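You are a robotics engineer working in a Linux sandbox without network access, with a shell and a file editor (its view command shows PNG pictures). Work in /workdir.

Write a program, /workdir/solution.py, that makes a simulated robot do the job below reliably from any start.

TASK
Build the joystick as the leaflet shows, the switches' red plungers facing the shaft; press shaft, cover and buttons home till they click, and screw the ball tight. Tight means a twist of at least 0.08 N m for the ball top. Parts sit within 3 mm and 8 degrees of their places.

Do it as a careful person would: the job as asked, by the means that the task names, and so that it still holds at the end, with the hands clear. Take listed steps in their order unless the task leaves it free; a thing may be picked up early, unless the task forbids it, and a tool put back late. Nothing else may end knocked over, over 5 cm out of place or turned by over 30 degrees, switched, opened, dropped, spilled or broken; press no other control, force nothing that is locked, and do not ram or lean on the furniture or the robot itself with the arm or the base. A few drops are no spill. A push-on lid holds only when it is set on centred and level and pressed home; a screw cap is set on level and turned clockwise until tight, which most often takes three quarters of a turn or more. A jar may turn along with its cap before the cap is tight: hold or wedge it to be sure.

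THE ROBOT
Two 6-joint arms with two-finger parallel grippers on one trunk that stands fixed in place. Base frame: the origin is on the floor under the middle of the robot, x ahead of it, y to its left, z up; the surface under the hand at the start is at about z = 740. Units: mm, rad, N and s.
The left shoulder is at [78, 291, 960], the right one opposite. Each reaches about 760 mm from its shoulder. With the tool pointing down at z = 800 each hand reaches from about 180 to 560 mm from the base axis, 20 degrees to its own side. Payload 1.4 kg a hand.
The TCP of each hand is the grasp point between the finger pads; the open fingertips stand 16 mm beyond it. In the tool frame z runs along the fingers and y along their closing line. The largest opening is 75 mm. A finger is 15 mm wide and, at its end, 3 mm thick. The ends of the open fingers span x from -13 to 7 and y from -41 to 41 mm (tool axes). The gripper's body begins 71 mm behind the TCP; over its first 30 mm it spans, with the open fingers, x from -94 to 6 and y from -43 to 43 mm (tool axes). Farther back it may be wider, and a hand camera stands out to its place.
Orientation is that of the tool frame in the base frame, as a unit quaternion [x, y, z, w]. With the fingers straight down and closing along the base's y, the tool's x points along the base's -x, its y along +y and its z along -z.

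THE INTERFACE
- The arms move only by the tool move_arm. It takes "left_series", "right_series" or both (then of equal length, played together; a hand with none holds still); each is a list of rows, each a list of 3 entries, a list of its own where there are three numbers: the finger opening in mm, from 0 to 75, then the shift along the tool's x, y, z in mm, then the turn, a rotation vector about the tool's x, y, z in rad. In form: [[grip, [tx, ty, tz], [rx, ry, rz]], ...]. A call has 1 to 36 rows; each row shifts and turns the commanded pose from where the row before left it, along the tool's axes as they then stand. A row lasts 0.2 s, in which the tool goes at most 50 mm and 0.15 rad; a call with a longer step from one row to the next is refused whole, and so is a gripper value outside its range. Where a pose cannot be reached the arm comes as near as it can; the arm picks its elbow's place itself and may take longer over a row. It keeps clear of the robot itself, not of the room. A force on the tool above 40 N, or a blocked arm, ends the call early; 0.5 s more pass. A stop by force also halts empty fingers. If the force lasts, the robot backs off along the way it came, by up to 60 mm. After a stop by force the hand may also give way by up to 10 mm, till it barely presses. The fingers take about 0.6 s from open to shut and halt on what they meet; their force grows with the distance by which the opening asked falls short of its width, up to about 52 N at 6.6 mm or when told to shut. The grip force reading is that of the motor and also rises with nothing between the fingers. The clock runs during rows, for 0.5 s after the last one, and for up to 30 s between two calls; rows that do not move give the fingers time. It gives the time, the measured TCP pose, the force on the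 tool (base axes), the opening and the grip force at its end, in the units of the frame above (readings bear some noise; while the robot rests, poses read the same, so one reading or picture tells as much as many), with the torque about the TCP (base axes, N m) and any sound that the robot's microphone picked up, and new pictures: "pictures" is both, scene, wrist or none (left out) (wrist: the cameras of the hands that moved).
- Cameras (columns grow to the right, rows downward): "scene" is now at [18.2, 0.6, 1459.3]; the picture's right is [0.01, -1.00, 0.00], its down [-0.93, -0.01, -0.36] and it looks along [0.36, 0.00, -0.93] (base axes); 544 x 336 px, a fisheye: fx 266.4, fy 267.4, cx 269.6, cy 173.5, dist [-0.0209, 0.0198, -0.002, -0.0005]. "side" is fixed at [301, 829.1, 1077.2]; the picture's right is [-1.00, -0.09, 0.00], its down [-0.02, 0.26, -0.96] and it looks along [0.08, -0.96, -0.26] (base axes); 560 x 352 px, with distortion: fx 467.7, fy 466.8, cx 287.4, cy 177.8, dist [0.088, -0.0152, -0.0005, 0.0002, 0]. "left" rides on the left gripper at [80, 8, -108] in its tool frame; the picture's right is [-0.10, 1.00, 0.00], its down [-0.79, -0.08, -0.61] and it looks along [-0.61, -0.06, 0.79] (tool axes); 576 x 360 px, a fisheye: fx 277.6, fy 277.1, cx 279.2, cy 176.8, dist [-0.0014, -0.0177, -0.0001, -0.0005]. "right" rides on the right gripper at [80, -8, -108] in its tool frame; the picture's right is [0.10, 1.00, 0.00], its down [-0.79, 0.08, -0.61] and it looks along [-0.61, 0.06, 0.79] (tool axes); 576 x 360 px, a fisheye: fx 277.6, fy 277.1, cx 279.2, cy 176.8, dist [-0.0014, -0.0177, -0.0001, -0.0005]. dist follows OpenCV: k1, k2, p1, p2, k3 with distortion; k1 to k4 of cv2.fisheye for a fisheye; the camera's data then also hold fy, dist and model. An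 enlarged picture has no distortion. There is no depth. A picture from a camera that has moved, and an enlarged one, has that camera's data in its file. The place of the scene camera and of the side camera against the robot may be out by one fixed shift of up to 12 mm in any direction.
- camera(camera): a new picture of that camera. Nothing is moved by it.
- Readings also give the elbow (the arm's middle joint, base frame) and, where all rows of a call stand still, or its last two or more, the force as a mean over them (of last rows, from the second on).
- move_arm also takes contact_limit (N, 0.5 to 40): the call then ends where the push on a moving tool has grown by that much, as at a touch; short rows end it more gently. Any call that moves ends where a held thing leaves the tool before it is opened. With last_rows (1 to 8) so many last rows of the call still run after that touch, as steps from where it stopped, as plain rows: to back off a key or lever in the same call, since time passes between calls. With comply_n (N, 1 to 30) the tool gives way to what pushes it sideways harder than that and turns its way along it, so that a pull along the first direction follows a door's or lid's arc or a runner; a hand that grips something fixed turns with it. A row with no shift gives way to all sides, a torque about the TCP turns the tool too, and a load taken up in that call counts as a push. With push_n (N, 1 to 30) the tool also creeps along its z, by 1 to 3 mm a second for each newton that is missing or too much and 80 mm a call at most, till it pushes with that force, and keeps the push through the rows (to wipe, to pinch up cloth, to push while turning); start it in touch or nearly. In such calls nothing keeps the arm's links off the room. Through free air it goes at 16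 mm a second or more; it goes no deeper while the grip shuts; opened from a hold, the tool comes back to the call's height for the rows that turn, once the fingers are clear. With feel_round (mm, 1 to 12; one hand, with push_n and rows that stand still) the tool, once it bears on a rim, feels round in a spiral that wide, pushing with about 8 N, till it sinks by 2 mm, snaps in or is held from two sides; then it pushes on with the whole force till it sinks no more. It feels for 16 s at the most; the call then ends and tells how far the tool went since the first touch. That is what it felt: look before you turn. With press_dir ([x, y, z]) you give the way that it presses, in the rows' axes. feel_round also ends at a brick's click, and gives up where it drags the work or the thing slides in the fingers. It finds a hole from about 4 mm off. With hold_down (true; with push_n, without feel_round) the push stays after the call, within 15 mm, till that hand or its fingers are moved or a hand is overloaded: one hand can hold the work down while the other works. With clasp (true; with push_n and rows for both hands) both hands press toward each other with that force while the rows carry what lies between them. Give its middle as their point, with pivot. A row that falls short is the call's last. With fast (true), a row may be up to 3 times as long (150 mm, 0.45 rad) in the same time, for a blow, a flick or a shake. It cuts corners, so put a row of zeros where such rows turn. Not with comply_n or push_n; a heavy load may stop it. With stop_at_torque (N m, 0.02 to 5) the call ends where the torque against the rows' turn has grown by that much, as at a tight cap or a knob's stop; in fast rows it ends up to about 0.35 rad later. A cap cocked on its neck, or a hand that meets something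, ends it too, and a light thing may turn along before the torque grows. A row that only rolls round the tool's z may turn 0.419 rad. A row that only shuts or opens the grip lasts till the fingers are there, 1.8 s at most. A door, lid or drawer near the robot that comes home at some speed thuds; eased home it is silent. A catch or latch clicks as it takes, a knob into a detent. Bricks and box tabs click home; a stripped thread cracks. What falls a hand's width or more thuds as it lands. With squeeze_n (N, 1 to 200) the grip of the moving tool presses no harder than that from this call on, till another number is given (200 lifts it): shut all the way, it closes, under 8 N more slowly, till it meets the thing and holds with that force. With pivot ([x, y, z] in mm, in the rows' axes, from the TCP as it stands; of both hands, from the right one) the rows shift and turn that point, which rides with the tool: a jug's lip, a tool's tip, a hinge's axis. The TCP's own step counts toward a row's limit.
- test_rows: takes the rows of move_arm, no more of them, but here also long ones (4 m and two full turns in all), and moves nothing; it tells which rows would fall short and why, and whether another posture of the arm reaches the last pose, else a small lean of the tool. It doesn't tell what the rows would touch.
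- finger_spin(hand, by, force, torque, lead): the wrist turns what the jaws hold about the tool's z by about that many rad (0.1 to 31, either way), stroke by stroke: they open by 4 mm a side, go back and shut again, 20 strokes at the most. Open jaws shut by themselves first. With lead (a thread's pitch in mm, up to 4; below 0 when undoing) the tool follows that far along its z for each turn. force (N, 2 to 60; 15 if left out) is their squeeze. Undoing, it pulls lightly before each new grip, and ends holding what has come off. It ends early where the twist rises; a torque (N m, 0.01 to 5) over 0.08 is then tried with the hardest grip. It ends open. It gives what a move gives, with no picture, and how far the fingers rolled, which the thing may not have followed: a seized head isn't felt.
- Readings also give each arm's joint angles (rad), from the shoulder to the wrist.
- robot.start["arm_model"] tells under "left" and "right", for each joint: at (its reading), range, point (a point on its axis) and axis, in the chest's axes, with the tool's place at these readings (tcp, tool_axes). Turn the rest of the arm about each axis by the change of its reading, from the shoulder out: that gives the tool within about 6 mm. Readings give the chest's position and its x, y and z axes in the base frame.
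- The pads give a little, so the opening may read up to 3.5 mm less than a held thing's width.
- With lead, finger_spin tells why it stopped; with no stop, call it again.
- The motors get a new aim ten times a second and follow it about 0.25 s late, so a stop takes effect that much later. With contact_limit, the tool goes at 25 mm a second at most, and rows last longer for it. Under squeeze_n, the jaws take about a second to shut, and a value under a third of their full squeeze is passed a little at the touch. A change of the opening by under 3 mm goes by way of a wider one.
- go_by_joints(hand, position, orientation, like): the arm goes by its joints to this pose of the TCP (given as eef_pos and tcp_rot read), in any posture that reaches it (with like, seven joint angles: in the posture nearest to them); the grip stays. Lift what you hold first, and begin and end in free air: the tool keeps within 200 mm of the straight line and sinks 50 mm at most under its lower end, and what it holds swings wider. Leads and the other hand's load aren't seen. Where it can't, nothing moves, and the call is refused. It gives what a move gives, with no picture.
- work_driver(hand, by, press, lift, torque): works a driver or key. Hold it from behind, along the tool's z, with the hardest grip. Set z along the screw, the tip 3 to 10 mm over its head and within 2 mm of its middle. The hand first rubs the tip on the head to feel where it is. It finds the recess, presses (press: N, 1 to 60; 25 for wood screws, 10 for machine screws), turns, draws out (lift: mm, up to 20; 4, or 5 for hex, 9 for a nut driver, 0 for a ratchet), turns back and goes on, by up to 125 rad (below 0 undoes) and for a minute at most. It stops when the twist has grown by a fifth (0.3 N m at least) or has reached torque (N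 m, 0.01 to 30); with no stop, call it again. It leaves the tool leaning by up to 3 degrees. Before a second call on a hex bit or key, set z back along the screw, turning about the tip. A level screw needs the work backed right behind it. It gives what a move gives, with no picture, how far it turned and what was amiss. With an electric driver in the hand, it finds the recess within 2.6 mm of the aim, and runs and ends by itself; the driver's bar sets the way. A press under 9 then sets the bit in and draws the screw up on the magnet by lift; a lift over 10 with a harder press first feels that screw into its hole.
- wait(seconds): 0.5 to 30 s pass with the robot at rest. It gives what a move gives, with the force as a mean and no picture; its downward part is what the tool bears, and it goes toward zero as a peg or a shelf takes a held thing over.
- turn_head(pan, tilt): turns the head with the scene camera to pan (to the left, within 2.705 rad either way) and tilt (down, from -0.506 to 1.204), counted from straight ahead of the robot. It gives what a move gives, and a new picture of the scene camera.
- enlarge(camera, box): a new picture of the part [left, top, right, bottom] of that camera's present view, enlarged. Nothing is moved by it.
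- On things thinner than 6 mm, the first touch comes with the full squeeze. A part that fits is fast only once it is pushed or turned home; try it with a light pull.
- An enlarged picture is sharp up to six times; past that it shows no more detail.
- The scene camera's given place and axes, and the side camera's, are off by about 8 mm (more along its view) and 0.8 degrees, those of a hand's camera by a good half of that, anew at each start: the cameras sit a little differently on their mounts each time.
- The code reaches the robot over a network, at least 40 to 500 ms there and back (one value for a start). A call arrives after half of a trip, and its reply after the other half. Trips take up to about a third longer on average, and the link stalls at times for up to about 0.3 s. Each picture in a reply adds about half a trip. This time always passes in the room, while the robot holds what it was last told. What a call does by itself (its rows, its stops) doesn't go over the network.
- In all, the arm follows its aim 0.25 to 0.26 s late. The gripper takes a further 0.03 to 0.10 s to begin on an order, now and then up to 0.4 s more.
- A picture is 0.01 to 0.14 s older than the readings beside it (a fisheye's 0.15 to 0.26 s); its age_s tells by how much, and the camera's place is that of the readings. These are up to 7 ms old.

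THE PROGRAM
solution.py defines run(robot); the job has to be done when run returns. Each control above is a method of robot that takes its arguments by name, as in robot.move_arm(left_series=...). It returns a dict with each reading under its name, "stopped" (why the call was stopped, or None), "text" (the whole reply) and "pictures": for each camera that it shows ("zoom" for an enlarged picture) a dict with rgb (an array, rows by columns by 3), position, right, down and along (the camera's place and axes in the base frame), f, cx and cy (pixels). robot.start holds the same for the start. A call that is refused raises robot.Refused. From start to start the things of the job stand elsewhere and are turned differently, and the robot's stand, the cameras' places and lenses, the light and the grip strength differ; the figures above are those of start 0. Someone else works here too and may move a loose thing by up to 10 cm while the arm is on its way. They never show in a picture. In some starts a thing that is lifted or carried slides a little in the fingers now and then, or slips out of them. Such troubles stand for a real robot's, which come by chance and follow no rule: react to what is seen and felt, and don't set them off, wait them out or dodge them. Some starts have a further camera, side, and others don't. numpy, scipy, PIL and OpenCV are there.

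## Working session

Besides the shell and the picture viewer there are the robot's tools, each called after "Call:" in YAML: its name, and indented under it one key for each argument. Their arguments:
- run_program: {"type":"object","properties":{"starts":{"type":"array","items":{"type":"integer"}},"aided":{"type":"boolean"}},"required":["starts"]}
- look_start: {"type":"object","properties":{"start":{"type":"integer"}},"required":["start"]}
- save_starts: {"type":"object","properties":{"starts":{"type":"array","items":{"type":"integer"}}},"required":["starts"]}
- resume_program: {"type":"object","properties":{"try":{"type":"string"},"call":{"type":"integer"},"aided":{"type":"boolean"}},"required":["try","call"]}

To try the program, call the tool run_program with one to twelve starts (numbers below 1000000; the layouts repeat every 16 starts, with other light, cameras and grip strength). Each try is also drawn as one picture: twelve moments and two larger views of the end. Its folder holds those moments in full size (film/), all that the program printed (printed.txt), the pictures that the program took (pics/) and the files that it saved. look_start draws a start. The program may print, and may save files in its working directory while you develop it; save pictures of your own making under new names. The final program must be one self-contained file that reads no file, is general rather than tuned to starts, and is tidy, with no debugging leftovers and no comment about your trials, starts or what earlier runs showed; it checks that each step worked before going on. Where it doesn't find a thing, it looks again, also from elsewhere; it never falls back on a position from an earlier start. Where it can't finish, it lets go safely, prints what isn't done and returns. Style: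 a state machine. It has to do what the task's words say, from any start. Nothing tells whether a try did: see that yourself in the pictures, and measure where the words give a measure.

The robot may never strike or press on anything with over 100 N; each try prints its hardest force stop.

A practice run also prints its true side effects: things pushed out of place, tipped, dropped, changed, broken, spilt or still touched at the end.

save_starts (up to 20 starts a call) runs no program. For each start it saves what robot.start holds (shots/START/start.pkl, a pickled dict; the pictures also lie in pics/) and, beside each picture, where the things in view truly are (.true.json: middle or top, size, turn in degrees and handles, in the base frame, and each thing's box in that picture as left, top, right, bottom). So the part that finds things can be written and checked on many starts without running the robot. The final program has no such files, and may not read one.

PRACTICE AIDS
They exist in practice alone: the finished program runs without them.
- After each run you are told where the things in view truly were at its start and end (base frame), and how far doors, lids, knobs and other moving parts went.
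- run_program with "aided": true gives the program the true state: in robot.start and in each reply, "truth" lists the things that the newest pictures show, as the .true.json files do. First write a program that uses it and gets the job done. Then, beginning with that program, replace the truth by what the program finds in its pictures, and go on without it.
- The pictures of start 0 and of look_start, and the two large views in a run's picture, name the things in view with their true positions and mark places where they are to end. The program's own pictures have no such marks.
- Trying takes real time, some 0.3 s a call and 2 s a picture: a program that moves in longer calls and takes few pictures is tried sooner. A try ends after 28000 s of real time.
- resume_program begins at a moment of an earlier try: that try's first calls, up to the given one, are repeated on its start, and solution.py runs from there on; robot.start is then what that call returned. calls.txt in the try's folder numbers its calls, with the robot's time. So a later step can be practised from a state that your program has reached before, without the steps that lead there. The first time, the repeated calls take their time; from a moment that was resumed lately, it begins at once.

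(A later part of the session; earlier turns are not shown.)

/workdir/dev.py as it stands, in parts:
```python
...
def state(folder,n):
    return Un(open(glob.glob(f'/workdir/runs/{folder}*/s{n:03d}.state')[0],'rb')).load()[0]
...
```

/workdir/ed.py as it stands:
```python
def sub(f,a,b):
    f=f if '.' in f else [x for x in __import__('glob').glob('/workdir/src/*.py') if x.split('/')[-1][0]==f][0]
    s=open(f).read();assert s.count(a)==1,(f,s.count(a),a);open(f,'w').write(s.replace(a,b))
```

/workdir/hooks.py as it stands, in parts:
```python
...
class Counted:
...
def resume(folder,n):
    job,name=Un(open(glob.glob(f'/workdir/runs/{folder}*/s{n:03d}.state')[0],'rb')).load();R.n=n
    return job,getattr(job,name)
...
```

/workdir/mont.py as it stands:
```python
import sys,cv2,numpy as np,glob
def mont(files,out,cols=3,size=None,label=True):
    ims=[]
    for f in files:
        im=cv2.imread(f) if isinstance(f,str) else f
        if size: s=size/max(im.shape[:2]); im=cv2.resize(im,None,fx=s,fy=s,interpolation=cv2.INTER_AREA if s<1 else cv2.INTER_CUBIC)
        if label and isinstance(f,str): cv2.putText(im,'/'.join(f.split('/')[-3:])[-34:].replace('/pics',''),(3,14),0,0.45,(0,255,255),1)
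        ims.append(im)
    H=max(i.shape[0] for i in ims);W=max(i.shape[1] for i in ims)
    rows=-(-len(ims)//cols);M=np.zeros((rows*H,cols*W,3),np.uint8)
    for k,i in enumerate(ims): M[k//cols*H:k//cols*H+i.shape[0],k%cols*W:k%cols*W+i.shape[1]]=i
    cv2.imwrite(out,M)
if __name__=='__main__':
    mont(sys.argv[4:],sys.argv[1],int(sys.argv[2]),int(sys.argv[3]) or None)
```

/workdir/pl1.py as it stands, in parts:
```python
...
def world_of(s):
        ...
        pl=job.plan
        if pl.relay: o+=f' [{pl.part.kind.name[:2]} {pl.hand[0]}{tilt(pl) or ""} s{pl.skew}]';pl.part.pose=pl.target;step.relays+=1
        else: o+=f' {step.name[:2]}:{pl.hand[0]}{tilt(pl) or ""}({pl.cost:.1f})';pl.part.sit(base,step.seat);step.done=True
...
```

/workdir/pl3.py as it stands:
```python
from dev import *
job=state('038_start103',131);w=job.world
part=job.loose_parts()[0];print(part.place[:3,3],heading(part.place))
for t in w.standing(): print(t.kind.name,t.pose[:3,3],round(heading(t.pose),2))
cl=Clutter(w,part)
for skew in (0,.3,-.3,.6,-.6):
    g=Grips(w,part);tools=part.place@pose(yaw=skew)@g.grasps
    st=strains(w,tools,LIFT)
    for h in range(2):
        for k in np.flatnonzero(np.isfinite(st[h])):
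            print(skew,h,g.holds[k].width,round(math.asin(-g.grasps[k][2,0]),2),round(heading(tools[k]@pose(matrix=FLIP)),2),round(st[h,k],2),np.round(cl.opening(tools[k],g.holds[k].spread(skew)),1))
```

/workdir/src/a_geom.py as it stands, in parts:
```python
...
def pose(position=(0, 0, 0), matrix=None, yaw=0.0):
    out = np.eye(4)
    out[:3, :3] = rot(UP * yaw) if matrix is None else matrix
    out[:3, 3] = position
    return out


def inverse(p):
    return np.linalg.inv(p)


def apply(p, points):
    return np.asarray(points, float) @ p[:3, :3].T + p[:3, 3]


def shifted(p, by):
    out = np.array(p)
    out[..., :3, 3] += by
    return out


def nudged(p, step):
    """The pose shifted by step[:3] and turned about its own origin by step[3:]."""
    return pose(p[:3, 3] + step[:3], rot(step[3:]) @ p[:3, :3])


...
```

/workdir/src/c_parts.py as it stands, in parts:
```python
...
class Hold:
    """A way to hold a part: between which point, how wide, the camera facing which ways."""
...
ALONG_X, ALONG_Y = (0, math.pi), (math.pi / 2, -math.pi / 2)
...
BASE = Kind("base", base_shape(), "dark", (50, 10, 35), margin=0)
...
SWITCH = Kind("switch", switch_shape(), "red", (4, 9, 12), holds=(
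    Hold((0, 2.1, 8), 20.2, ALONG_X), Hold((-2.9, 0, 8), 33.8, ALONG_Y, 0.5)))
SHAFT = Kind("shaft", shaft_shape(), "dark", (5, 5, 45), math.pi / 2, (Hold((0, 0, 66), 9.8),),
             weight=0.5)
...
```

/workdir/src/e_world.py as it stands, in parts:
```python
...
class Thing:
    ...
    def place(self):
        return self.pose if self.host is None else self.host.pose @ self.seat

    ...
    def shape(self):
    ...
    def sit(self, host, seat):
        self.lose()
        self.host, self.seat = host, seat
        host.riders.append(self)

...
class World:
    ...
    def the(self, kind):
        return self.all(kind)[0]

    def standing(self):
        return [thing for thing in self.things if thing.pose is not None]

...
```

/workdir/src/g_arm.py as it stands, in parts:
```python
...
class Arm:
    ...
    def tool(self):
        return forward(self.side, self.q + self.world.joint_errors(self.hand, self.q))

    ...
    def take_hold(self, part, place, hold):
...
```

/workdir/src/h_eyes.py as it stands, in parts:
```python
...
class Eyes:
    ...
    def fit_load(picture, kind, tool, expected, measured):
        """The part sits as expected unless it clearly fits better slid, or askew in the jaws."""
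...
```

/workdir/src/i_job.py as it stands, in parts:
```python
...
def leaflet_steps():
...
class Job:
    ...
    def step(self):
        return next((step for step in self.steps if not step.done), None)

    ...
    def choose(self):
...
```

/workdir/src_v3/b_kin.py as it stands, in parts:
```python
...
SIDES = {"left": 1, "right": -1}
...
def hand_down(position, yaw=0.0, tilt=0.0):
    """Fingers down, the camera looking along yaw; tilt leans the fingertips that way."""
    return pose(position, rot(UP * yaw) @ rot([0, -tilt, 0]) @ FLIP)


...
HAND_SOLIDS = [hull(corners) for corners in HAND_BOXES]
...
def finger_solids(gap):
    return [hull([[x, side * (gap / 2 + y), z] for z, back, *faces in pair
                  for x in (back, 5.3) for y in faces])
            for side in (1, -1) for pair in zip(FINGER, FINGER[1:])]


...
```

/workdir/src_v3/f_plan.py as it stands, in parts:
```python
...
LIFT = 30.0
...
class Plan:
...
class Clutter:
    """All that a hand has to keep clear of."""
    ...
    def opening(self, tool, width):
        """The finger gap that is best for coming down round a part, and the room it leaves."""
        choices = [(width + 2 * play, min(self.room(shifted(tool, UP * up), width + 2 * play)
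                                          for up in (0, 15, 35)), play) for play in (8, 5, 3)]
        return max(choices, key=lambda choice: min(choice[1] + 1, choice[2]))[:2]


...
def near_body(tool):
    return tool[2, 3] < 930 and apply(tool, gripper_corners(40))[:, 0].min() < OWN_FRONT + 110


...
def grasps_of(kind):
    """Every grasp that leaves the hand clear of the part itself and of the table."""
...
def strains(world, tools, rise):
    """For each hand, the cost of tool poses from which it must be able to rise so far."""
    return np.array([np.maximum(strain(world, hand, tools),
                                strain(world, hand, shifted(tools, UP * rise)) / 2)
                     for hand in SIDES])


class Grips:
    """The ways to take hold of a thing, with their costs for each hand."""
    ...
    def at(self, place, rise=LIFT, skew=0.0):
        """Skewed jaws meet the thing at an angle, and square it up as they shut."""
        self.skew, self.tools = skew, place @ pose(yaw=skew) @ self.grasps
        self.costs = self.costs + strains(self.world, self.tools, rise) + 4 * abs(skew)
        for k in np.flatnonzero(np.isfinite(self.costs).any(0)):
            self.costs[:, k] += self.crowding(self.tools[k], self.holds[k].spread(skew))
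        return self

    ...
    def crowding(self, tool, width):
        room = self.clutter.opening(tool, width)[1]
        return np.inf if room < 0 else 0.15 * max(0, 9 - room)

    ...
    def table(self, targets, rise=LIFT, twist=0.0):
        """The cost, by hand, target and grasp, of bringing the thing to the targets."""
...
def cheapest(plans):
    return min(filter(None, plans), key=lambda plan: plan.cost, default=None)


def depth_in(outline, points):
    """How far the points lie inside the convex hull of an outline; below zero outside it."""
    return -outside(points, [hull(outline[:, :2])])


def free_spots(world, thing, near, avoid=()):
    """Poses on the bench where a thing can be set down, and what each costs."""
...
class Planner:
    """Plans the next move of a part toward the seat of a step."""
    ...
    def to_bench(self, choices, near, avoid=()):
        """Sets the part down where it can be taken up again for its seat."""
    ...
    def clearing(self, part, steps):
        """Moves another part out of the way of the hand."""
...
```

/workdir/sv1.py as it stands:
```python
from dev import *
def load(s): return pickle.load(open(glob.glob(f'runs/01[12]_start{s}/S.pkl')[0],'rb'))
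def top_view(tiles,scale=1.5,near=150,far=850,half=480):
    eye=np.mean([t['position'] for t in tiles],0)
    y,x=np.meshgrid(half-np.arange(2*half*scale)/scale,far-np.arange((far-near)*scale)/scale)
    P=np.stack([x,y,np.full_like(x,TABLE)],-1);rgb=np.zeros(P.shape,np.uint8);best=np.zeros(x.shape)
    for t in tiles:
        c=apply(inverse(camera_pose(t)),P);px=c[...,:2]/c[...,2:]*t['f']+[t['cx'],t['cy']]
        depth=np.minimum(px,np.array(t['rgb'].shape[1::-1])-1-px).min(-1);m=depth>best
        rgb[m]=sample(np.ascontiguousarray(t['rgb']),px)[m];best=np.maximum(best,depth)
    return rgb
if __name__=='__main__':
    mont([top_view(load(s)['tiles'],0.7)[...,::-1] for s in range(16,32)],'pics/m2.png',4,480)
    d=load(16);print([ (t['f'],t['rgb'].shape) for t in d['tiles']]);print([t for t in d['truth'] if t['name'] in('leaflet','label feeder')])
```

```bash
cd /workdir; export OMP_NUM_THREADS=1 OPENBLAS_NUM_THREADS=1; cat > pl4.py <<'E'
# stress: each part moved by 50..100 mm just before it is fetched; is there a plan?
from pl1 import *
class Stub:
    def __init__(s,h): s.hand=h
    def confinement(s,tool): return np.inf if near_body(tool) and (tool@[-44,0,-110,1])[0]<232 else 0.0
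def pickable(w,part):
    return any(np.isfinite(Grips(w,part).at(part.place,skew=s).costs).any() for s in (SKEWS if part.kind is SWITCH else (0,)))
if 'SKEWS' not in globals(): SKEWS=(0,.3,-.3,.6,-.6)
if __name__=='__main__':
  N=int(sys.argv[1]);bad=[];tot=0
  for s in map(int,sys.argv[2:]):
    w=world_of(s%16+16);base=w.the(BASE);t0=time.time();w.arms={h:Stub(h) for h in SIDES};rg=np.random.default_rng(s)
    job=Job.__new__(Job);job.world=w;job.base=base;job.steps=leaflet_steps();job.arms={};o=f'{s:2d}'
    while step:=job.step:
        job.choose();pl=job.plan;t=pl.part
        if t.kind is not SHAFT and not step.relays:
            old=t.pose;tree=cKDTree(Clutter(w,t).points[:,:2]);n=0
            while n<N:
                a=rg.uniform(0,7);r=rg.uniform(50,100)
                t.pose=nudged(old,np.r_[r*math.cos(a),r*math.sin(a),0,0,0,rg.uniform(-1,1)*0.6])
                P=apply(t.pose,t.shape.skin)[:,:2]
                if tree.query(P)[0].min()<15 or depth_in(w.bench,P).min()<5 or any(depth_in(apply(x.pose,x.kind.shape.skin),P).max()>0 for x in w.standing() if x is not t): continue
                n+=1;tot+=1
                if not pickable(w,t):
                    c=Planner(w,step).clearing(t,job.steps)
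                    free=any(np.isfinite(strains(w,t.place@pose(yaw=k)@grasps_of(t.kind)[1],LIFT)).any() for k in SKEWS)
                    o+=f' {t.kind.name[:2]}({t.pose[0,3]:.0f},{t.pose[1,3]:.0f}){"clear" if c else "NONE" if free else "FAR"}'
                    if not c: bad.append((s,t.kind.name,t.pose))
            t.pose=old
        if pl.relay: pl.part.pose=pl.target;step.relays+=1
        else: pl.part.sit(base,step.seat);step.done=True
    print(o,f'{time.time()-t0:.0f}s',flush=True)
  print(len(bad),'of',tot)
E
(python3 pl4.py 8 0 1 2 3 4 5 6 7 > /tmp/a.txt 2>&1 &) ; timeout 550 python3 pl4.py 8 8 9 10 11 12 13 14 15; sleep 20; cat /tmp/a.txt
```

```text
 8 134s
 9 163s
10 112s
11 114s
 0 169s
 1 136s
 2 136s
 3 sw(646,-19)clear 117s
```

```bash
cd /workdir; export OMP_NUM_THREADS=1 OPENBLAS_NUM_THREADS=1; timeout 570 python3 pl4.py 8 12 13 14 15; cat /tmp/a.txt
```

```text
12 94s
13 113s
14 86s
15 bu(421,286)NONE 125s
1 of 320
 0 169s
 1 136s
 2 136s
 3 sw(646,-19)clear 117s
 4 115s
 5 103s
 6 79s
 7 103s
0 of 640
```

```bash
cd /workdir; cat runs/03[0-8]_start*/printed.txt | grep -E "^   !" | sed -E 's/^   ! [0-9]+ //; s/[-0-9.]+/N/g' | cut -c1-150 | sort | uniq -c | sort -rn | head -30; grep -h "Trouble" runs/03[3-8]_start*/printed.txt | sed -E 's/[0-9]+/N/g' | cut -c1-120 | sort | uniq -c | sort -rn
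```

```text
    399 move_arm stops so far: N
    125 move_arm heard: snap
      8 move_arm left hand out of reach, approached as far as the arm can: row N (row N: the arm would meet the robot's body; short by N mm and N rad)
      3 move_arm heard: snap | stops so far: N
      2 move_arm stopped in row N (left hand): the force on the tool passed its limit at N N (the readings are from after the stop); the commanded pose is now
      2 go_by_joints stops so far: N
      1 move_arm stopped in row N (left hand): the arm was blocked (arm near the robot's body); the commanded pose is now the measured one
      1 move_arm heard: snap | stops so far: N | stopped in row N (left hand): the arm was blocked; the commanded pose is now the measured one
      8 Trouble in align: the base is not where it was
      7 Trouble in choose: no hand can bring the switch to its place
      6 Trouble in look_around: the base is not found
      5 Trouble in fetch: the switch is not where it was
      3 Trouble in fetch: the shaft is not where it was
      3 Trouble in fetch: the ball stands otherwise than was planned for
      3 Trouble in align: a pose is out of reach
      2 Trouble in insert: the shaft does not go in
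      2 Trouble in fetch: the cover is not where it was
      2 Trouble in align: the button is not seen in the fingers
      1 Trouble in set_down: the shaft is not where it was
      1 Trouble in set_down: stopped in row N (left hand): the force on the tool passed its limit at N N (the readings are from 
      1 Trouble in peer: the base is not where it was
      1 Trouble in peer: a pose is out of reach
      1 Trouble in lower: stopped in row N (left hand): the arm was blocked; the commanded pose is now the measured one
      1 Trouble in fetch: the sleeve is not where it was
      1 Trouble in fetch: the ring is not where it was
      1 Trouble in fetch: the fingers do not get round the shaft
      1 Trouble in fetch: the fingers did not get the button
      1 Trouble in fetch: the button stands otherwise than was planned for
      1 Trouble in fetch: the ball is not where it was
      1 Trouble in fetch: stopped in row N (left hand): the force on the tool passed its limit at N N (the readings are from aft
      1 Trouble in fetch: stopped in row N (left hand): the arm was blocked (arm near the robot's body); the commanded pose is n
      1 Trouble in choose: no hand can bring the cover to its place
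```

```bash
cd /workdir; for r in runs/03[4-8]_start*; do python3 - $r <<'E'
import sys,re
r=sys.argv[1]
for l in open(r+'/printed.txt'):
    m=re.match(r' *(\d+) load (\w+) ([\d.]+) (\d+) \[(.*)\]',l)
    if m:
        v=[float(x) for x in m[5].split()]
        if max(map(abs,v[:3]))>2.6 or max(map(abs,v[3:]))>4.5: print(r[5:],l.strip()[:100])
E
done | head -60
```

```text
038_start104 166 load switch 0.86 250 [-0.   0.2 -3.4 -0.2  0.2 -0.2]
038_start104 219 load shaft 0.76 135 [-2.3  0.2  3.8  0.  -0.1 -1.9]
038_start107 445 load sleeve 0.93 287 [-1.  -0.2 -2.7  0.1 -0.3 -0.7]
038_start109 166 load switch 0.93 250 [ 0.4  0.  -3.  -0.4 -0.9  0.5]
038_start111 127 load switch 0.94 254 [-3.6  0.4 -0.3 -0.5 -1.2  0.1]
038_start156 135 load switch 0.83 294 [-0.1 -0.2 -3.2 -0.1  0.9 -0.8]
```

```bash
cd /workdir; export OMP_NUM_THREADS=1 OPENBLAS_NUM_THREADS=1; cat ed.py; sed -i 's/for skew in (0,.3,-.3,.6,-.6):/for skew in (.15,-.15,.45,-.45,.75,-.75):/' pl3.py; python3 pl3.py | tail -n +13; grep -h -B1 -A14 "True [-]*0\.[36]" runs/03[3-8]*/printed.txt | grep -E "plan|grip|load|Trouble" | cut -c1-150
```

```text
def sub(f,a,b):
    f=f if '.' in f else [x for x in __import__('glob').glob('/workdir/src/*.py') if x.split('/')[-1][0]==f][0]
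    s=open(f).read();assert s.count(a)==1,(f,s.count(a),a);open(f,'w').write(s.replace(a,b))
0.15 0 33.8 0.82 -0.53 0.94 [42.8 -9.9]
0.15 1 20.2 0.7 1.04 0.96 [39.2 -9.6]
0.15 1 20.2 0.82 1.04 0.67 [39.2 -9.6]
0.15 1 33.8 0.82 -0.53 1.35 [42.8 -9.9]
-0.15 0 33.8 0.82 -0.83 1.02 [52.8 -7.9]
-0.15 1 20.2 0.55 0.74 1.21 [39.2 -5.6]
-0.15 1 20.2 0.7 0.74 0.68 [ 39.2 -21. ]
-0.15 1 20.2 0.82 0.74 0.56 [ 39.2 -26. ]
0.45 0 33.8 0.82 -0.23 1.12 [ 58.8 -22.6]
0.45 1 20.2 0.82 1.34 1.25 [35.2  2.6]
0.45 1 33.8 0.7 -0.23 1.0 [ 58.8 -20. ]
0.45 1 33.8 0.82 -0.23 0.71 [ 58.8 -22.6]
-0.45 1 20.2 0.55 0.44 1.1 [45.2 -8.3]
-0.45 1 20.2 0.7 0.44 0.58 [ 45.2 -16.6]
-0.45 1 20.2 0.82 0.44 0.52 [ 45.2 -24.3]
0.75 1 33.8 0.55 0.07 1.23 [64.8 -7.2]
0.75 1 33.8 0.7 0.07 0.7 [ 64.8 -17.2]
0.75 1 33.8 0.82 0.07 0.56 [ 64.8 -25.3]
-0.75 1 20.2 0.55 0.14 1.22 [51.2 -7.8]
-0.75 1 20.2 0.7 0.14 0.68 [ 51.2 -16.5]
-0.75 1 20.2 0.82 0.14 0.55 [ 51.2 -24.6]
 81 plan switch 3 switch right (-2.9, 0, 8) 0.55 8.22 [ 623.5 -104.6  740. ] True -0.3
 87 grip 34.3 33.8
 91 load switch 0.45 0.4 0.88 266 [  0.6  -0.3  -0.9  -8.2   0.3 -13.3] [-0.1 -1.4  0.2  0.1  0.5 -0.7]
100 plan switch 3 switch left (0, 2.1, 8) 0.2 2.91 [402.8 -82.6 740.1] False 0.0
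131 plan switch 4 switch left (-2.9, 0, 8) 0.7 8.23 [650.4  68.8 740. ] True -0.3
138 grip 34.0 33.8
142 load switch 0.42 0.42 0.83 252 [ -0.1   0.6  -0.5 -11.6  -0.2 -13.5] [ 0.2  0.3 -1.2  0.1 -0.3  0.2]
152 plan switch 4 switch left (0, 2.1, 8) -0.0 2.14 [357.6 151.8 740.1] False 0.0
133 plan switch 4 switch left (0, 2.1, 8) -0.0 5.91 [218.7  19.7 740. ] True 0.3
Trouble in fetch: stopped in row 15 (left hand): the arm was blocked (arm near the robot's body); the commanded pose is now the measured one
180 plan switch 4 switch left (-2.9, 0, 8) -0.37 6.33 [218.4  19.6 740. ] True 0
195 plan switch 4 switch left (-2.9, 0, 8) -0.0 6.51 [220.5  42.5 740. ] True 0.3
210 grip 34.4 33.8
215 load switch 0.32 0.86 0.86 241 [-0.2  0.8 -0.9  0.1 -0.3 16.8] [-0.2  0.8 -0.9  0.1 -0.3 16.8]
226 plan switch 4 switch left (0, 2.1, 8) -0.0 1.78 [326.4 227.4 739.9] False 0.0
 95 plan switch 3 switch right (-2.9, 0, 8) 0.55 9.0 [ 624.6 -103.8  740. ] True -0.3
103 grip 34.1 33.8
108 load switch 0.43 0.88 0.88 270 [  1.   -0.9  -1.2  -7.7   0.2 -13.4] [  1.   -0.9  -1.2  -7.7   0.2 -13.4]
122 plan switch 3 switch left (0, 2.1, 8) 0.2 3.1 [330.9  -9.3 740.1] False 0.0
164 plan switch 4 switch left (-2.9, 0, 8) 0.7 9.04 [652.7  67.4 740. ] True -0.3
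172 grip 34.2 33.8
177 load switch 0.44 0.81 0.81 242 [  0.    0.2  -0.7  -9.1   0.2 -11.6] [  0.    0.2  -0.7  -9.1   0.2 -11.6]
187 plan switch 4 switch left (0, 2.1, 8) 0.2 2.6 [353.9 156.7 739.8] False 0.0
```

```bash
cd /workdir; rm -rf src_v4; cp -r src src_v4; python3 - <<'E'
from ed import sub
sub('c','''    pad: tuple = (-0.5, 0, 10.3)  # where that point lies in the tool's frame

    def spread(self, skew):
        """How wide the part is for jaws that meet it at this angle."""
        return self.width + 20 * abs(skew)
''','''    pad: tuple = (-0.5, 0, 10.3)  # where that point lies in the tool's frame
    slack: float = 0.0  # how much narrower the part may turn out in the jaws

    def skewed(self, angle):
        """This hold with the jaws at an angle to the part's sides: good enough to move it."""
        more = 20 * abs(angle)
        return replace(self, width=self.width + more, slack=more, cost=self.cost + more / 5,
                       yaws=tuple(yaw + angle for yaw in self.yaws))
''')
sub('c','''    weight: float = 0.1  # N
''','''    weight: float = 0.1  # N
    skews: tuple = ()
''')
sub('c','''    Hold((0, 2.1, 8), 20.2, ALONG_X), Hold((-2.9, 0, 8), 33.8, ALONG_Y, 0.5)))''',
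'''    Hold((0, 2.1, 8), 20.2, ALONG_X), Hold((-2.9, 0, 8), 33.8, ALONG_Y, 0.5)),
    skews=(0.15, -0.15, 0.3, -0.3, 0.45, -0.45, 0.6, -0.6))''')
sub('f','''    skew: float  # by how much the jaws turn the part as they shut
''','')
sub('f','''def grasps_of(kind):
    """Every grasp that leaves the hand clear of the part itself and of the table."""
    found = []
    for hold in kind.holds:
''','''def grasps_of(kind, skews):
    """Every grasp that leaves the hand clear of the part itself and of the table."""
    found = []
    for hold in [*kind.holds, *(hold.skewed(angle) for hold in kind.holds for angle in skews)]:
''')
sub('f','''    def __init__(self, world, thing):
        self.world, self.thing, self.clutter = world, thing, Clutter(world, thing)
        self.holds, self.grasps, self.costs = grasps_of(thing.kind)
        self.skew, self.tools, self.confinements = 0.0, None, {}

    def at(self, place, rise=LIFT, skew=0.0):
        """Skewed jaws meet the thing at an angle, and square it up as they shut."""
        self.skew, self.tools = skew, place @ pose(yaw=skew) @ self.grasps
        self.costs = self.costs + strains(self.world, self.tools, rise) + 4 * abs(skew)
        for k in np.flatnonzero(np.isfinite(self.costs).any(0)):
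            self.costs[:, k] += self.crowding(self.tools[k], self.holds[k].spread(skew))
        return self
''','''    def __init__(self, world, thing, skews=()):
        self.world, self.thing, self.clutter = world, thing, Clutter(world, thing)
        self.holds, self.grasps, self.costs = grasps_of(thing.kind, skews)
        self.tools, self.confinements = None, {}

    def at(self, place, rise=LIFT):
        self.tools = place @ self.grasps
        self.costs = self.costs + strains(self.world, self.tools, rise)
        for k in np.flatnonzero(np.isfinite(self.costs).any(0)):
            self.costs[:, k] += self.crowding(self.tools[k], self.holds[k].width)
        return self
''')
sub('f','''                best = Plan(self.thing, arm.hand, self.holds[k], self.grasps[k], self.skew,
                            targets[target], cost)''','''                best = Plan(self.thing, arm.hand, self.holds[k], self.grasps[k], targets[target],
                            cost)''')
sub('f','''    def to_bench(self, choices, near, avoid=()):
        """Sets the part down where it can be taken up again for its seat."""
        thing = choices[0].thing
        spots, costs = free_spots(self.world, thing, near, avoid)
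        onward = Grips(self.world, thing).at(self.seat, self.step.clear - self.step.drop)
        costs = costs + onward.table(spots).min((0, 2))
        plan = cheapest(grips.plan(spots, extras=costs) for grips in choices)
        return plan and replace(plan, relay=True)
''','''    def to_bench(self, grips, near, avoid=()):
        """Sets the part down where it can be taken up again for its seat."""
        spots, costs = free_spots(self.world, grips.thing, near, avoid)
        onward = Grips(self.world, grips.thing).at(self.seat, self.step.clear - self.step.drop)
        costs = costs + onward.table(spots).min((0, 2))
        plan = grips.plan(spots, extras=costs)
        return plan and replace(plan, relay=True)
''')
sub('f','''        skews = (0, 0.3, -0.3, 0.6, -0.6) if part.kind is SWITCH else (0,)
        choices = [Grips(self.world, part).at(part.place, skew=skew) for skew in skews]
        return self.to_bench(choices, part.place[:3, 3], avoid)
''','''        grips = Grips(self.world, part, part.kind.skews).at(part.place)
        return self.to_bench(grips, part.place[:3, 3], avoid)
''')
sub('f','''                         for at in (part.place @ pose(yaw=plan.skew), plan.target)]''','''                         for at in (part.place, plan.target)]''')
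sub('f','''                margins.append(np.full(len(points[-1]), carrier.kind.margin))''','''                margins.append(np.full(len(points[-1]), carrier.kind.margin * world.caution))''')
sub('e','''        self.arms, self.bench, self.click = {}, None, False
''','''        self.arms, self.bench, self.click = {}, None, False
        self.caution = 1.0  # the share of each thing's margin that the hands keep
''')
sub('g','''        return -4.5 < self.gap - hold.width < 2.5''','''        return -4.5 - hold.slack < self.gap - hold.width < 2.5''')
sub('i','''        plan = cheapest(map(planner.direct, parts))
        if plan is None or plan.cost > 4.5 and not step.relays:
            plan = (cheapest(map(planner.relay, parts)) or plan
                    or cheapest(planner.clearing(part, self.steps) for part in parts))
        if plan is None''','''        for self.world.caution in (1.0, 0.4):
            if plan := planner.best(parts, self.steps):
                break
        if plan is None''')
sub('i',", plan.relay, plan.skew)  #D",", plan.relay, plan.hold.slack, self.world.caution)  #D")
sub('i','planner.to_bench([grips], ','planner.to_bench(grips, ')
sub('i','''        planned, grasp = part.place, pose(yaw=plan.skew) @ plan.grasp
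        gap = Clutter(self.world, part).opening(planned @ grasp, plan.hold.spread(plan.skew))[0]
''','''        planned, grasp = part.place, plan.grasp
        gap = Clutter(self.world, part).opening(planned @ grasp, plan.hold.width)[0]
''')
sub('i','''arm.take_hold(part, part.place @ pose(yaw=plan.skew), plan.hold)''','''arm.take_hold(part, part.place, plan.hold)''')
sub('f','''    def direct(self, part):
''','''    def best(self, parts, steps):
        """Straight to the seat where that is easy, else by way of the bench; None if no way."""
        plan = cheapest(map(self.direct, parts))
        if plan is None or plan.cost > 4.5 and not self.step.relays:
            plan = (cheapest(map(self.relay, parts)) or plan
                    or cheapest(self.clearing(part, steps) for part in parts))
        return plan

    def direct(self, part):
''')
E
grep -n "skew\|spread(" src/[f-i]*.py
sed -i 's/ s{pl.skew}\]/ s{pl.hold.slack:.0f}]/' pl1.py
cat > pl3.py <<'E'
from dev import *
job=state('038_start103',131);w=job.world;w.caution=1
class Stub:
    def __init__(s,h): s.hand=h;s.load=None
    def confinement(s,tool): return 0.0
w.arms={h:Stub(h) for h in SIDES};job.arms={}
for t in w.things:
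    pass
t0=time.time();job.choose();p=job.plan;print(p.hand,p.hold,p.cost,p.target[:3,3],w.caution,time.time()-t0)
E
export OMP_NUM_THREADS=1 OPENBLAS_NUM_THREADS=1; python3 pl3.py; python3 pl1.py 12 0 7 3
```

```text
src/f_plan.py:80:def grasps_of(kind, skews):
src/f_plan.py:83:    for hold in [*kind.holds, *(hold.skewed(angle) for hold in kind.holds for angle in skews)]:
src/f_plan.py:111:    def __init__(self, world, thing, skews=()):
src/f_plan.py:113:        self.holds, self.grasps, self.costs = grasps_of(thing.kind, skews)
src/f_plan.py:224:        grips = Grips(self.world, part, part.kind.skews).at(part.place)
src/h_eyes.py:66:        """The part sits as expected unless it clearly fits better slid, or askew in the jaws."""
src/h_eyes.py:85:            askew = within([3, 1, 3], [0.01] * 3, spread_of(expected, [0] * 3, [0, 0, 0.3]))
src/h_eyes.py:86:            fit = askew if askew.score > fit.score + 0.1 else fit
right Hold(point=(0, 2.1, 8), width=29.2, yaws=(0.45, 3.5915926535897933), cost=1.8, pad=(-0.5, 0, 10.3), slack=9.0) 11.147885033613314 [328.  36. 740.] 1.0 1.2106070518493652
12 sw:l0.38(3.5) sw:l0.38(3.2) sw:l(3.1) [sw r0.38 s0] sw:l0.38(3.6) sh:l1.05(5.4) ri:l0.38(3.2) [co l s0] co:l0.55(2.6) bu:l0.55(4.3) [bu l s0] bu:l0.55(4.4) sl:l0.55(3.0) ba:l0.55(3.0) turn l 0.70 2.1 24s 17
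 0 sw:r(2.0) sw:l(2.6) [sw r s0] sw:r(2.0) [sw r s6] sw:l(2.0) sh:r(1.0) ri:r(2.2) co:l(0.9) bu:l(1.5) bu:l(1.9) sl:r(0.9) ba:r(1.0) turn l -0.00 2.7 26s 42
 7 sw:l0.2(2.4) sw:r0.2(3.2) sw:r0.38(3.9) [sw r0.55 s3] sw:l0.2(2.6) sh:r0.38(2.4) ri:l(1.8) co:l0.2(1.7) bu:l(1.8) bu:l(1.7) sl:l(1.4) ba:r0.55(3.2) turn l 0.20 2.7 19s 30
 3 sw:l0.2(2.6) sw:r(3.3) [sw r0.55 s6] sw:l0.2(3.1) [sw l0.7 s3] sw:l0.2(2.6) sh:r0.38(2.3) ri:l(1.8) co:l0.38(2.0) bu:r(1.9) bu:l(1.8) sl:r0.38(2.0) ba:r0.7(3.9) turn l 0.20 2.7 19s 40
```

```bash
cd /workdir; cat > go.py <<'E'
def run(robot):
    global R
    R=Counted(robot);job,st=resume('038_start103',131);job.world.caution=1.0
    for s in job.steps: s.troubles=0
    job.steps=job.steps[:4]
    job.run(job.choose)
    print(' '*3000)
E
./build.sh hooks.py go.py; cat build.sh; cat rep.sh
```

```text
#!/bin/bash
# usage: build.sh [extra files]
cd /workdir; python3 - "$@" <<'P'
import sys,glob
open('solution.py','w').write('\n\n'.join(open(f).read() for f in sorted(glob.glob('src/[a-z]_*.py'))+sys.argv[1:]))
P
python3 -m py_compile solution.py
#!/bin/bash
# usage: rep.sh 029
for d in /workdir/runs/$1_start*; do echo "## $(basename $d) $(grep '^==' $d/printed.txt | tail -1)"; grep -n "Trouble\|Not done\|is built\|Error\|Traceback\| ! " $d/printed.txt | grep -v "heard: snap$" | grep -v "move_arm stops so far" | cut -c1-170 | head -${2:-10}; done
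```

Call:
resume_program:
  try: "038_start103"
  call: 131
  aided: true

```text
start 103: the program ran to its end; ended at 373 s after 61 calls; force stops 0; side effects: none; picture: runs/039_start103/film.png
truly, at the start (base frame, mm): joystick base middle [454.0, 36.0, 756.0], turned -92.0 degrees; micro switch middle [583.0, -10.0, 745.0], turned -131.0 degrees; micro switch middle [325.0, -8.0, 745.0], turned -25.0 degrees; micro switch middle [467.0, -217.0, 745.0], turned -125.0 degrees; micro switch middle [373.0, -181.0, 745.0], turned 24.0 degrees; actuator ring middle [380.0, 177.0, 746.0], turned -121.0 degrees; dust sleeve middle [342.0, -67.0, 756.0], turned -47.0 degrees; steel shaft middle [548.0, -89.0, 791.0], turned -121.0 degrees; joystick cover middle [501.0, 220.0, 764.0], turned -34.0 degrees; fire button middle [303.0, 126.0, 754.0], turned 140.0 degrees; fire button middle [342.0, 244.0, 754.0], turned -61.0 degrees; ball top middle [629.0, -163.0, 757.0], turned -177.0 degrees; parts holder middle [535.0, -112.0, 748.0], turned -121.0 degrees; address label middle [563.0, 385.0, 815.0], turned -90.0 degrees; label feeder middle [607.0, 385.0, 777.0], turned -90.0 degrees
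truly, at the end (base frame, mm): joystick base middle [454.0, 36.0, 756.0], turned -92.0 degrees; micro switch middle [474.0, 58.0, 769.0], turned -2.0 degrees; micro switch middle [448.0, 39.0, 769.0], turned 88.0 degrees; micro switch middle [466.0, 13.0, 769.0], turned 178.0 degrees; micro switch middle [493.0, 32.0, 769.0], turned -92.0 degrees; actuator ring middle [380.0, 177.0, 746.0], turned -121.0 degrees; dust sleeve middle [342.0, -67.0, 756.0], turned -47.0 degrees; steel shaft middle [548.0, -89.0, 791.0], turned -121.0 degrees; joystick cover middle [501.0, 220.0, 764.0], turned -34.0 degrees; fire button middle [303.0, 126.0, 754.0], turned 140.0 degrees; fire button middle [342.0, 244.0, 754.0], turned -61.0 degrees; ball top middle [629.0, -163.0, 757.0], turned -177.0 degrees; brown mailer right front ear middle [347.0, 573.0, 741.0], turned to -0.0 degrees (shut 90.0, open 0.0); brown mailer right inner wall middle [424.0, 506.0, 741.0], turned to 0.0 degrees (shut 90.0, open 0.0); brown mailer right wall top middle [424.0, 535.0, 741.0], turned to 0.0 degrees (shut 90.0, open 0.0); brown mailer right outer wall middle [424.0, 565.0, 741.0], turned to -0.0 degrees (shut 90.0, open 0.0)
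truly, parts that move: brown mailer right front ear turns from 90 (shut) to 0 (open) degrees: -0 at the start, -0 to -0 on the way, -0 at the end; brown mailer right inner wall turns from 90 (shut) to 0 (open) degrees: 0 at the start, 0 to 0 on the way, 0 at the end; brown mailer right wall top turns from 90 (shut) to 0 (open) degrees: 0 at the start, 0 to 0 on the way, 0 at the end; brown mailer right outer wall turns from 90 (shut) to 0 (open) degrees: -0 at the start, -0 to -0 on the way, -0 at the end
```

```bash
cd /workdir; grep -v "^==" runs/039_start103/printed.txt | cut -c1-170 | head -40; cd runs/039_start103; python3 ../../mont.py /tmp/m.jpg 3 420 $(ls v*see.jpg | head -2) $(ls v*load.jpg | head -1)
```

```text
132 plan switch 4 switch right (0, 2.1, 8) 0.82 11.15 [616.  -51.3 740. ] True 9.0 1.0
135 see switch 0.85 271 [-1.6  1.7  1.  -0.   0.   1.6]
137 see switch 0.73 271 [ 0.6 -1.7  0.6 -0.1  0.1  0.1]
138 down [-0.  -1.2  2.  -0.1 -0.1  0.1] [-0.2  6.1 -5.2  1.8  0.6  0.9]
139 down [ 0.8 -0.6  0.1  0.  -0.1 -0. ] [ 0.2  5.7 -4.3  1.7  0.6  0.4]
140 grip 19.4 29.2
145 slid 0.29 0.37 [-5.3 -2.1  2.6 -5.9 -0.3 -9.3]
145 load switch 0.72 247 [ -5.8   0.3   3.1 -20.4  -1.1 -18.8]
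154 see switch 0.85 303 [ 1.4  1.1  4.3  1.  -0.  -1.8]
156 plan switch 4 switch left (0, 2.1, 8) -0.0 2.57 [333.9  39.6 740.3] False 0.0 1.0
163 see switch 0.91 267 [-6.8 -8.4 -1.2 -0.2 -0.1 -0.2]
166 see switch 0.83 278 [-0.2  0.4 -0.3 -0.2 -0.1  0.3]
168 down [ 0.9 -0.8  0.5 -0.2 -0.1 -0.1] [-0.8  2.2  0.4  0.1  0.   1.4]
169 grip 19.5 20.2
174 slid 0.95 0.94 [-0.9  0.1  1.3 -0.3 -0.  -0. ]
174 load switch 0.95 222 [-0.1  0.1  0.3  0.   0.5  0.1]
174 see base 0.84 495 [ 2.9  1.4  1.7 -0.  -0.2  0.5]
176 slid 0.73 0.85 [-1.1 -0.5  1.5  0.3 -1.  -0. ]
176 load switch 0.85 262 [-1.1 -0.5  1.5  0.3 -1.  -0. ]
176 see base 0.8 446 [-1.2 -0.4 -0.6 -0.3 -0.  -0.3]
176 hover [-1.6  0.4 12.1  0.4 -0.6  0.1] [ 0.4  3.5 -5.3  1.6 -0.7  1.2]
178 slid 0.91 0.91 [ 0.5  0.2 -0.7 -0.2  0.3 -0.1]
178 load switch 0.91 210 [ 0.   0.1 -0.  -0.1 -0.  -0.1]
178 see base 0.79 453 [-0.9  0.1  0.8  0.2  0.  -0.1]
178 hover [-1.3  0.7 11.7 -0.2  0.2  0.1] [ 0.4  4.2 -5.5  2.9 -0.6  0.8]
180 slid 0.87 0.89 [ 0.5  0.  -0.8 -0.2  0.5  0.1]
180 load switch 0.87 211 [-0.  -0.1 -0.1 -0.1  0.   0.1]
180 see base 0.81 459 [ 0.4 -0.7  0.6 -0.1 -0.  -0. ]
180 hover [-2.   2.  10.7  0.4  0.3  0.1] [-0.2  3.2 -5.5  4.  -0.6  0.7]
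182 peck [-0.6  0.4  0.3  0.   0.1  0.2] [-3.4  1.8  0.9]
185 slid 0.87 0.9 [ 0.6  0.2 -0.8  0.1  0.1  0.1]
185 load switch 0.87 180 [ 0.1  0.1 -0.  -0.  -0.1 -0. ]
185 see base 0.75 432 [ 0.2 -0.1 -0.9  0.2 -0.   0. ]
185 seen [ 0.9 -0.  -0.5 -0.3  0.2 -0. ] [ 4.1 -2.7  4. ]
189 see base 0.72 373 [ 0.2 -0.2  0.8  0.1 -0.1 -0.1]
189 seated switch 0.88 281 [-0.1  0.   0.2  0.3 -0.5  0.2]
   T ('k base', 454, 36, 756, -92, 0) ('switch', 474, 58, 769, -2, 0) ('switch', 448, 39, 769, 88, 0) ('switch', 466, 13, 769, 178, 0) ('switch', 493, 32, 769, -92, 0)
The joystick is built.
                                                                                                                                                                          
```

View /tmp/m.jpg

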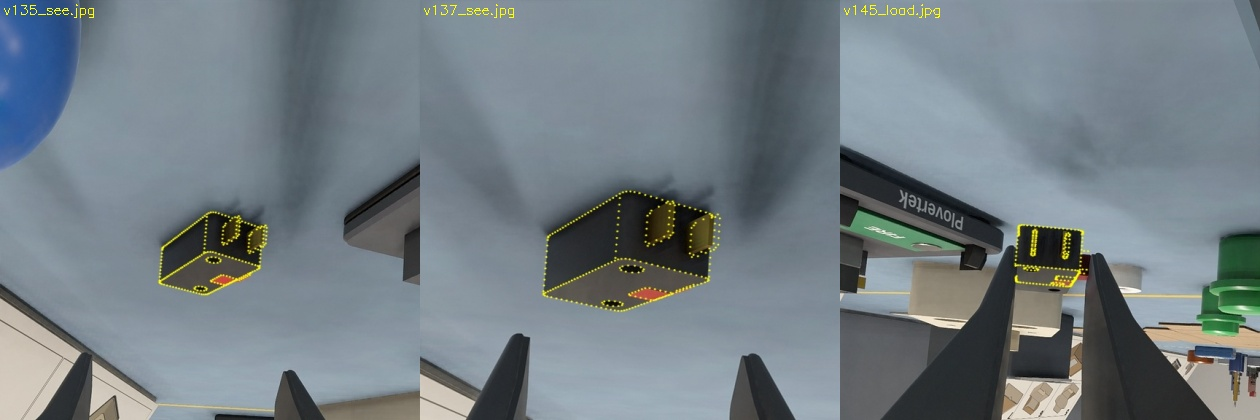

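```bash
cd /workdir; python3 - <<'E'
from ed import sub
sub('c','''    slack: float = 0.0  # how much narrower the part may turn out in the jaws

    def skewed(self, angle):
        """This hold with the jaws at an angle to the part's sides: good enough to move it."""
        more = 20 * abs(angle)
        return replace(self, width=self.width + more, slack=more, cost=self.cost + more / 5,
                       yaws=tuple(yaw + angle for yaw in self.yaws))
''','''    skew: float = 0.0  # the angle between the jaws and the part's sides

    @property
    def spread(self):
        """How wide the part is for the jaws that come down round it."""
        return self.width + 20 * abs(self.skew)
''')
sub('c','''        return hand_down(self.point, yaw, tilt) @''','''        return hand_down(self.point, yaw + self.skew, tilt) @''')
sub('c','''    skews: tuple = ()
''','''    skews: tuple = ()  # of holds that are good enough to move it about the bench
''')
sub('f','''    for hold in [*kind.holds, *(hold.skewed(angle) for hold in kind.holds for angle in skews)]:
        solids = HAND_SOLIDS + finger_solids(round(hold.width + 6))
''','''    for hold, skew in product(kind.holds, (0.0, *skews)):
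        hold = replace(hold, skew=skew, cost=hold.cost + 4 * abs(skew))
        solids = HAND_SOLIDS + finger_solids(round(hold.spread + 6))
''')
sub('f','self.crowding(self.tools[k], self.holds[k].width)','self.crowding(self.tools[k], self.holds[k].spread)')
sub('f','self.crowding(tool, self.holds[k].width)','self.crowding(tool, self.holds[k].spread)')
sub('g','''        return -4.5 - hold.slack < self.gap - hold.width < 2.5''','''        return hold.width - 4.5 < self.gap < hold.spread + 2.5''')
sub('g','''        held = inverse(self.tool) @ place
        self.load, self.held = part, shifted(held, [0, -apply(held, hold.point)[1], 0])
        part.held, self.measured = True, False
''','''        held = inverse(self.tool) @ place
        self.load, self.held = part, shifted(held, [0, -apply(held, hold.point)[1], 0])
        squared = self.held @ pose(hold.point, yaw=hold.skew) @ inverse(pose(hold.point))
        self.alternatives = [squared] if hold.skew else []
        part.held, self.measured = True, False
''')
sub('g','''        self.measured = False  # a clear''','''        self.alternatives = []  # other ways in which the load may sit in the fingers
        self.measured = False  # a clear''')
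sub('h','''        fit = self.fit_load(picture, kind, tool, expected, arm.measured)
''','''        fit = max((self.fit_load(picture, kind, tool, tool @ held, arm.measured)
                   for held in (arm.held, *arm.alternatives)), key=lambda fit: fit.score)
        arm.alternatives = []
''')
sub('i','opening(planned @ grasp, plan.hold.width)','opening(planned @ grasp, plan.hold.spread)')
sub('i','opening(arm.tool, self.plan.hold.width)','opening(arm.tool, self.plan.hold.spread)')
sub('i',"plan.hold.slack, ","plan.hold.skew, ")
sub('i','''        for self.world.caution in (1.0, 0.4):
            if plan''','''        for caution in (1.0, 0.4):
            self.world.caution = caution
            if plan''')
E
sed -i 's/ s{pl.hold.slack:.0f}\]/ s{pl.hold.skew}]/' pl1.py; export OMP_NUM_THREADS=1; python3 pl3.py; sed -n 408,445p runs/038_start104/printed.txt | cut -c1-200; cat src/a_geom.py | sed -n 1,110p
```

```text
right Hold(point=(0, 2.1, 8), width=20.2, yaws=(0, 3.141592653589793), cost=1.8, pad=(-0.5, 0, 10.3), skew=0.45) 11.147885033613314 [328.  36. 740.] 1.0 1.2289845943450928
414 see base 0.91 352 [ 0.5 -0.8  0.6 -0.1 -0.1 -0.1]
414 seated sleeve 0.92 263 [-0.3  0.5 -0.2  0.1  0.1 -0. ]
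== accept call 414 clock 888 real 1687
   T ('k base', 429, 2, 756, -85, 0) ('switch', 468, 2, 769, -84, 0) ('switch', 445, -20, 769, -175, 0) ('switch', 423, 4, 769, 94, 0) ('switch', 446, 26, 769, 3, 0) ('r ring', 445, 3, 770, -80, 0) ('
== choose call 414 clock 888 real 1687
414 plan ball ball left (0.0, 0.0, 16.0) 0.38 2.78 [571.8  42.4 739.9] False 0.0
== fetch call 414 clock 888 real 1688
417 see ball 0.92 107 [13.  -2.3  2.4 -0.  -0.   0. ]
Trouble in fetch: the ball stands otherwise than was planned for
== choose call 417 clock 900 real 1698
417 plan ball ball left (0.0, 0.0, 16.0) 0.55 3.02 [584.4  40.1 740.4] False 0.0
== fetch call 417 clock 900 real 1699
420 see ball 0.12 107 [ 0.5 -2.5  1.2  0.  -0.  -0. ]
Trouble in fetch: the ball is not where it was
== recover call 420 clock 904 real 1705
   T ('k base', 429, 2, 756, -85, 0) ('switch', 468, 2, 769, -84, 0) ('switch', 445, -20, 769, -175, 0) ('switch', 423, 4, 769, 94, 0) ('switch', 446, 26, 769, 3, 0) ('r ring', 445, 3, 770, -80, 0) ('
== survey call 423 clock 912 real 1710
432 survey []
== look_around call 432 clock 918 real 1738
== sight call 432 clock 918 real 1738
== choose call 432 clock 918 real 1738
432 plan ball ball left (0.0, 0.0, 16.0) 0.38 2.77 [571.4  42.  739.9] False 0.0
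== fetch call 432 clock 918 real 1738
435 see ball 0.93 107 [10.5 -4.2  1.3 -0.  -0.   0. ]
Trouble in fetch: the ball stands otherwise than was planned for
== choose call 435 clock 933 real 1750
435 plan ball ball left (0.0, 0.0, 16.0) 0.55 3.0 [581.6  38.  740.2] False 0.0
== fetch call 435 clock 933 real 1751
438 see ball 0.84 107 [-9.8  8.1 -1.7  0.   0.   0. ]
440 see ball 0.88 78 [ 2.  -1.8  1.   0.   0.  -0. ]
441 down [ 1.1  0.3  5.2 -0.1 -0.3  0. ] [ 0.8  0.8 -5.5  1.9 -2.7  1. ]
442 down [ 0.1 -2.4  2.4 -0.2 -0.2 -0.1] [ 1.8  1.6 -4.5  1.2 -2.5  0.4]
443 down [ 1.7  0.6  1.3 -0.1 -0.2  0.1] [ 1.2  1.7 -3.3  1.2 -2.6  0.7]
444 grip 33.1 34
== carry call 445 clock 954 real 1772
448 slid 0.92 0.93 [-0.7 -0.   1.  -0.   0.   0. ]
448 load ball 0.92 100 [-0.3  0.   0.4  0.   0.1 -0. ]
448 see base 0.92 280 [ 1.6 -1.1  2.1 -0.1 -0.4  0.3]
import math
from dataclasses import dataclass, field, replace
from functools import cached_property, lru_cache
from itertools import product

import cv2
import numpy as np
from scipy.spatial import ConvexHull, cKDTree
from scipy.spatial.transform import Rotation

# ----------------------------------------------------------------------------
# Poses: 4 x 4 matrices, lengths in mm, angles in rad
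# ----------------------------------------------------------------------------

UP = np.array([0.0, 0.0, 1.0])


def rot(vector):
    return cv2.Rodrigues(np.asarray(vector, float))[0]


def rotvec(matrix):
    return Rotation.from_matrix(matrix).as_rotvec()


def pose(position=(0, 0, 0), matrix=None, yaw=0.0):
    out = np.eye(4)
    out[:3, :3] = rot(UP * yaw) if matrix is None else matrix
    out[:3, 3] = position
    return out


def inverse(p):
    return np.linalg.inv(p)


def apply(p, points):
    return np.asarray(points, float) @ p[:3, :3].T + p[:3, 3]


def shifted(p, by):
    out = np.array(p)
    out[..., :3, 3] += by
    return out


def nudged(p, step):
    """The pose shifted by step[:3] and turned about its own origin by step[3:]."""
    return pose(p[:3, 3] + step[:3], rot(step[3:]) @ p[:3, :3])


def difference(a, b):
    """The step that nudges pose b into pose a."""
    return np.r_[a[:3, 3] - b[:3, 3], rotvec(a[:3, :3] @ b[:3, :3].T)]


def heading(p):
    return math.atan2(p[1, 0] - p[0, 1], p[0, 0] + p[1, 1])


def lean(p):
    return math.acos(np.clip(p[2, 2], -1, 1))


def wrap(angle, period=2 * math.pi):
    return (angle + period / 2) % period - period / 2


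def swing(a, b):
    """The least rotation that turns direction a into direction b."""
    axis = np.cross(a, b)
    size = np.linalg.norm(axis)
    return rot(axis * math.atan2(size, np.dot(a, b)) / max(size, 1e-12))


def norm(v):
    return float(np.linalg.norm(v))


# ----------------------------------------------------------------------------
# Shapes: the edges that a camera sees of a thing, and the solids that hide them
# ----------------------------------------------------------------------------


def circle(radius, centre=(0, 0), count=24):
    a = np.arange(count) * 2 * math.pi / count
    return np.c_[np.cos(a), np.sin(a)] * radius + centre


def rectangle(width, depth, centre=(0, 0), corner=0.0):
    points = []
    for k, (sx, sy) in enumerate([(1, 1), (-1, 1), (-1, -1), (1, -1)]):
        for a in np.linspace(0, math.pi / 2, 5 if corner else 1) + k * math.pi / 2:
            points.append([sx * (width / 2 - corner) + corner * math.cos(a),
                           sy * (depth / 2 - corner) + corner * math.sin(a)])
    return np.array(points) + centre


def at_height(outline, z):
    return np.c_[outline, np.full(len(outline), float(z))]


def hull(points):
    """The planes (outward normal, offset) round these points."""
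    return np.unique(ConvexHull(points).equations.round(5), axis=0)


def outside(points, solids):
    """How far each point is outside the nearest of the convex solids."""
    return np.min([(planes[:, :-1] @ points.T + planes[:, -1:]).max(0) for planes in solids], 0)
```

```bash
cd /workdir/runs/038_start104; python3 ../../mont.py /tmp/m.jpg 4 320 v417_see.jpg v420_see.jpg v435_see.jpg v438_see.jpg; grep -E "^4(1[4-9]|2[0-1])" calls.txt | cut -c1-200; grep "ll top" printed.txt | grep -o "('ll top[^)]*)" | head -3
```

```text
414 888.5 s enlarge
415 898.8 s move_arm
416 899.7 s go_by_joints
417 899.8 s enlarge
418 903.0 s move_arm
419 903.8 s go_by_joints
420 904.0 s enlarge
421 906.0 s move_arm
('ll top', 583, 20, 757, 131, 0)
('ll top', 455, 13, 851, 28, 0)
```

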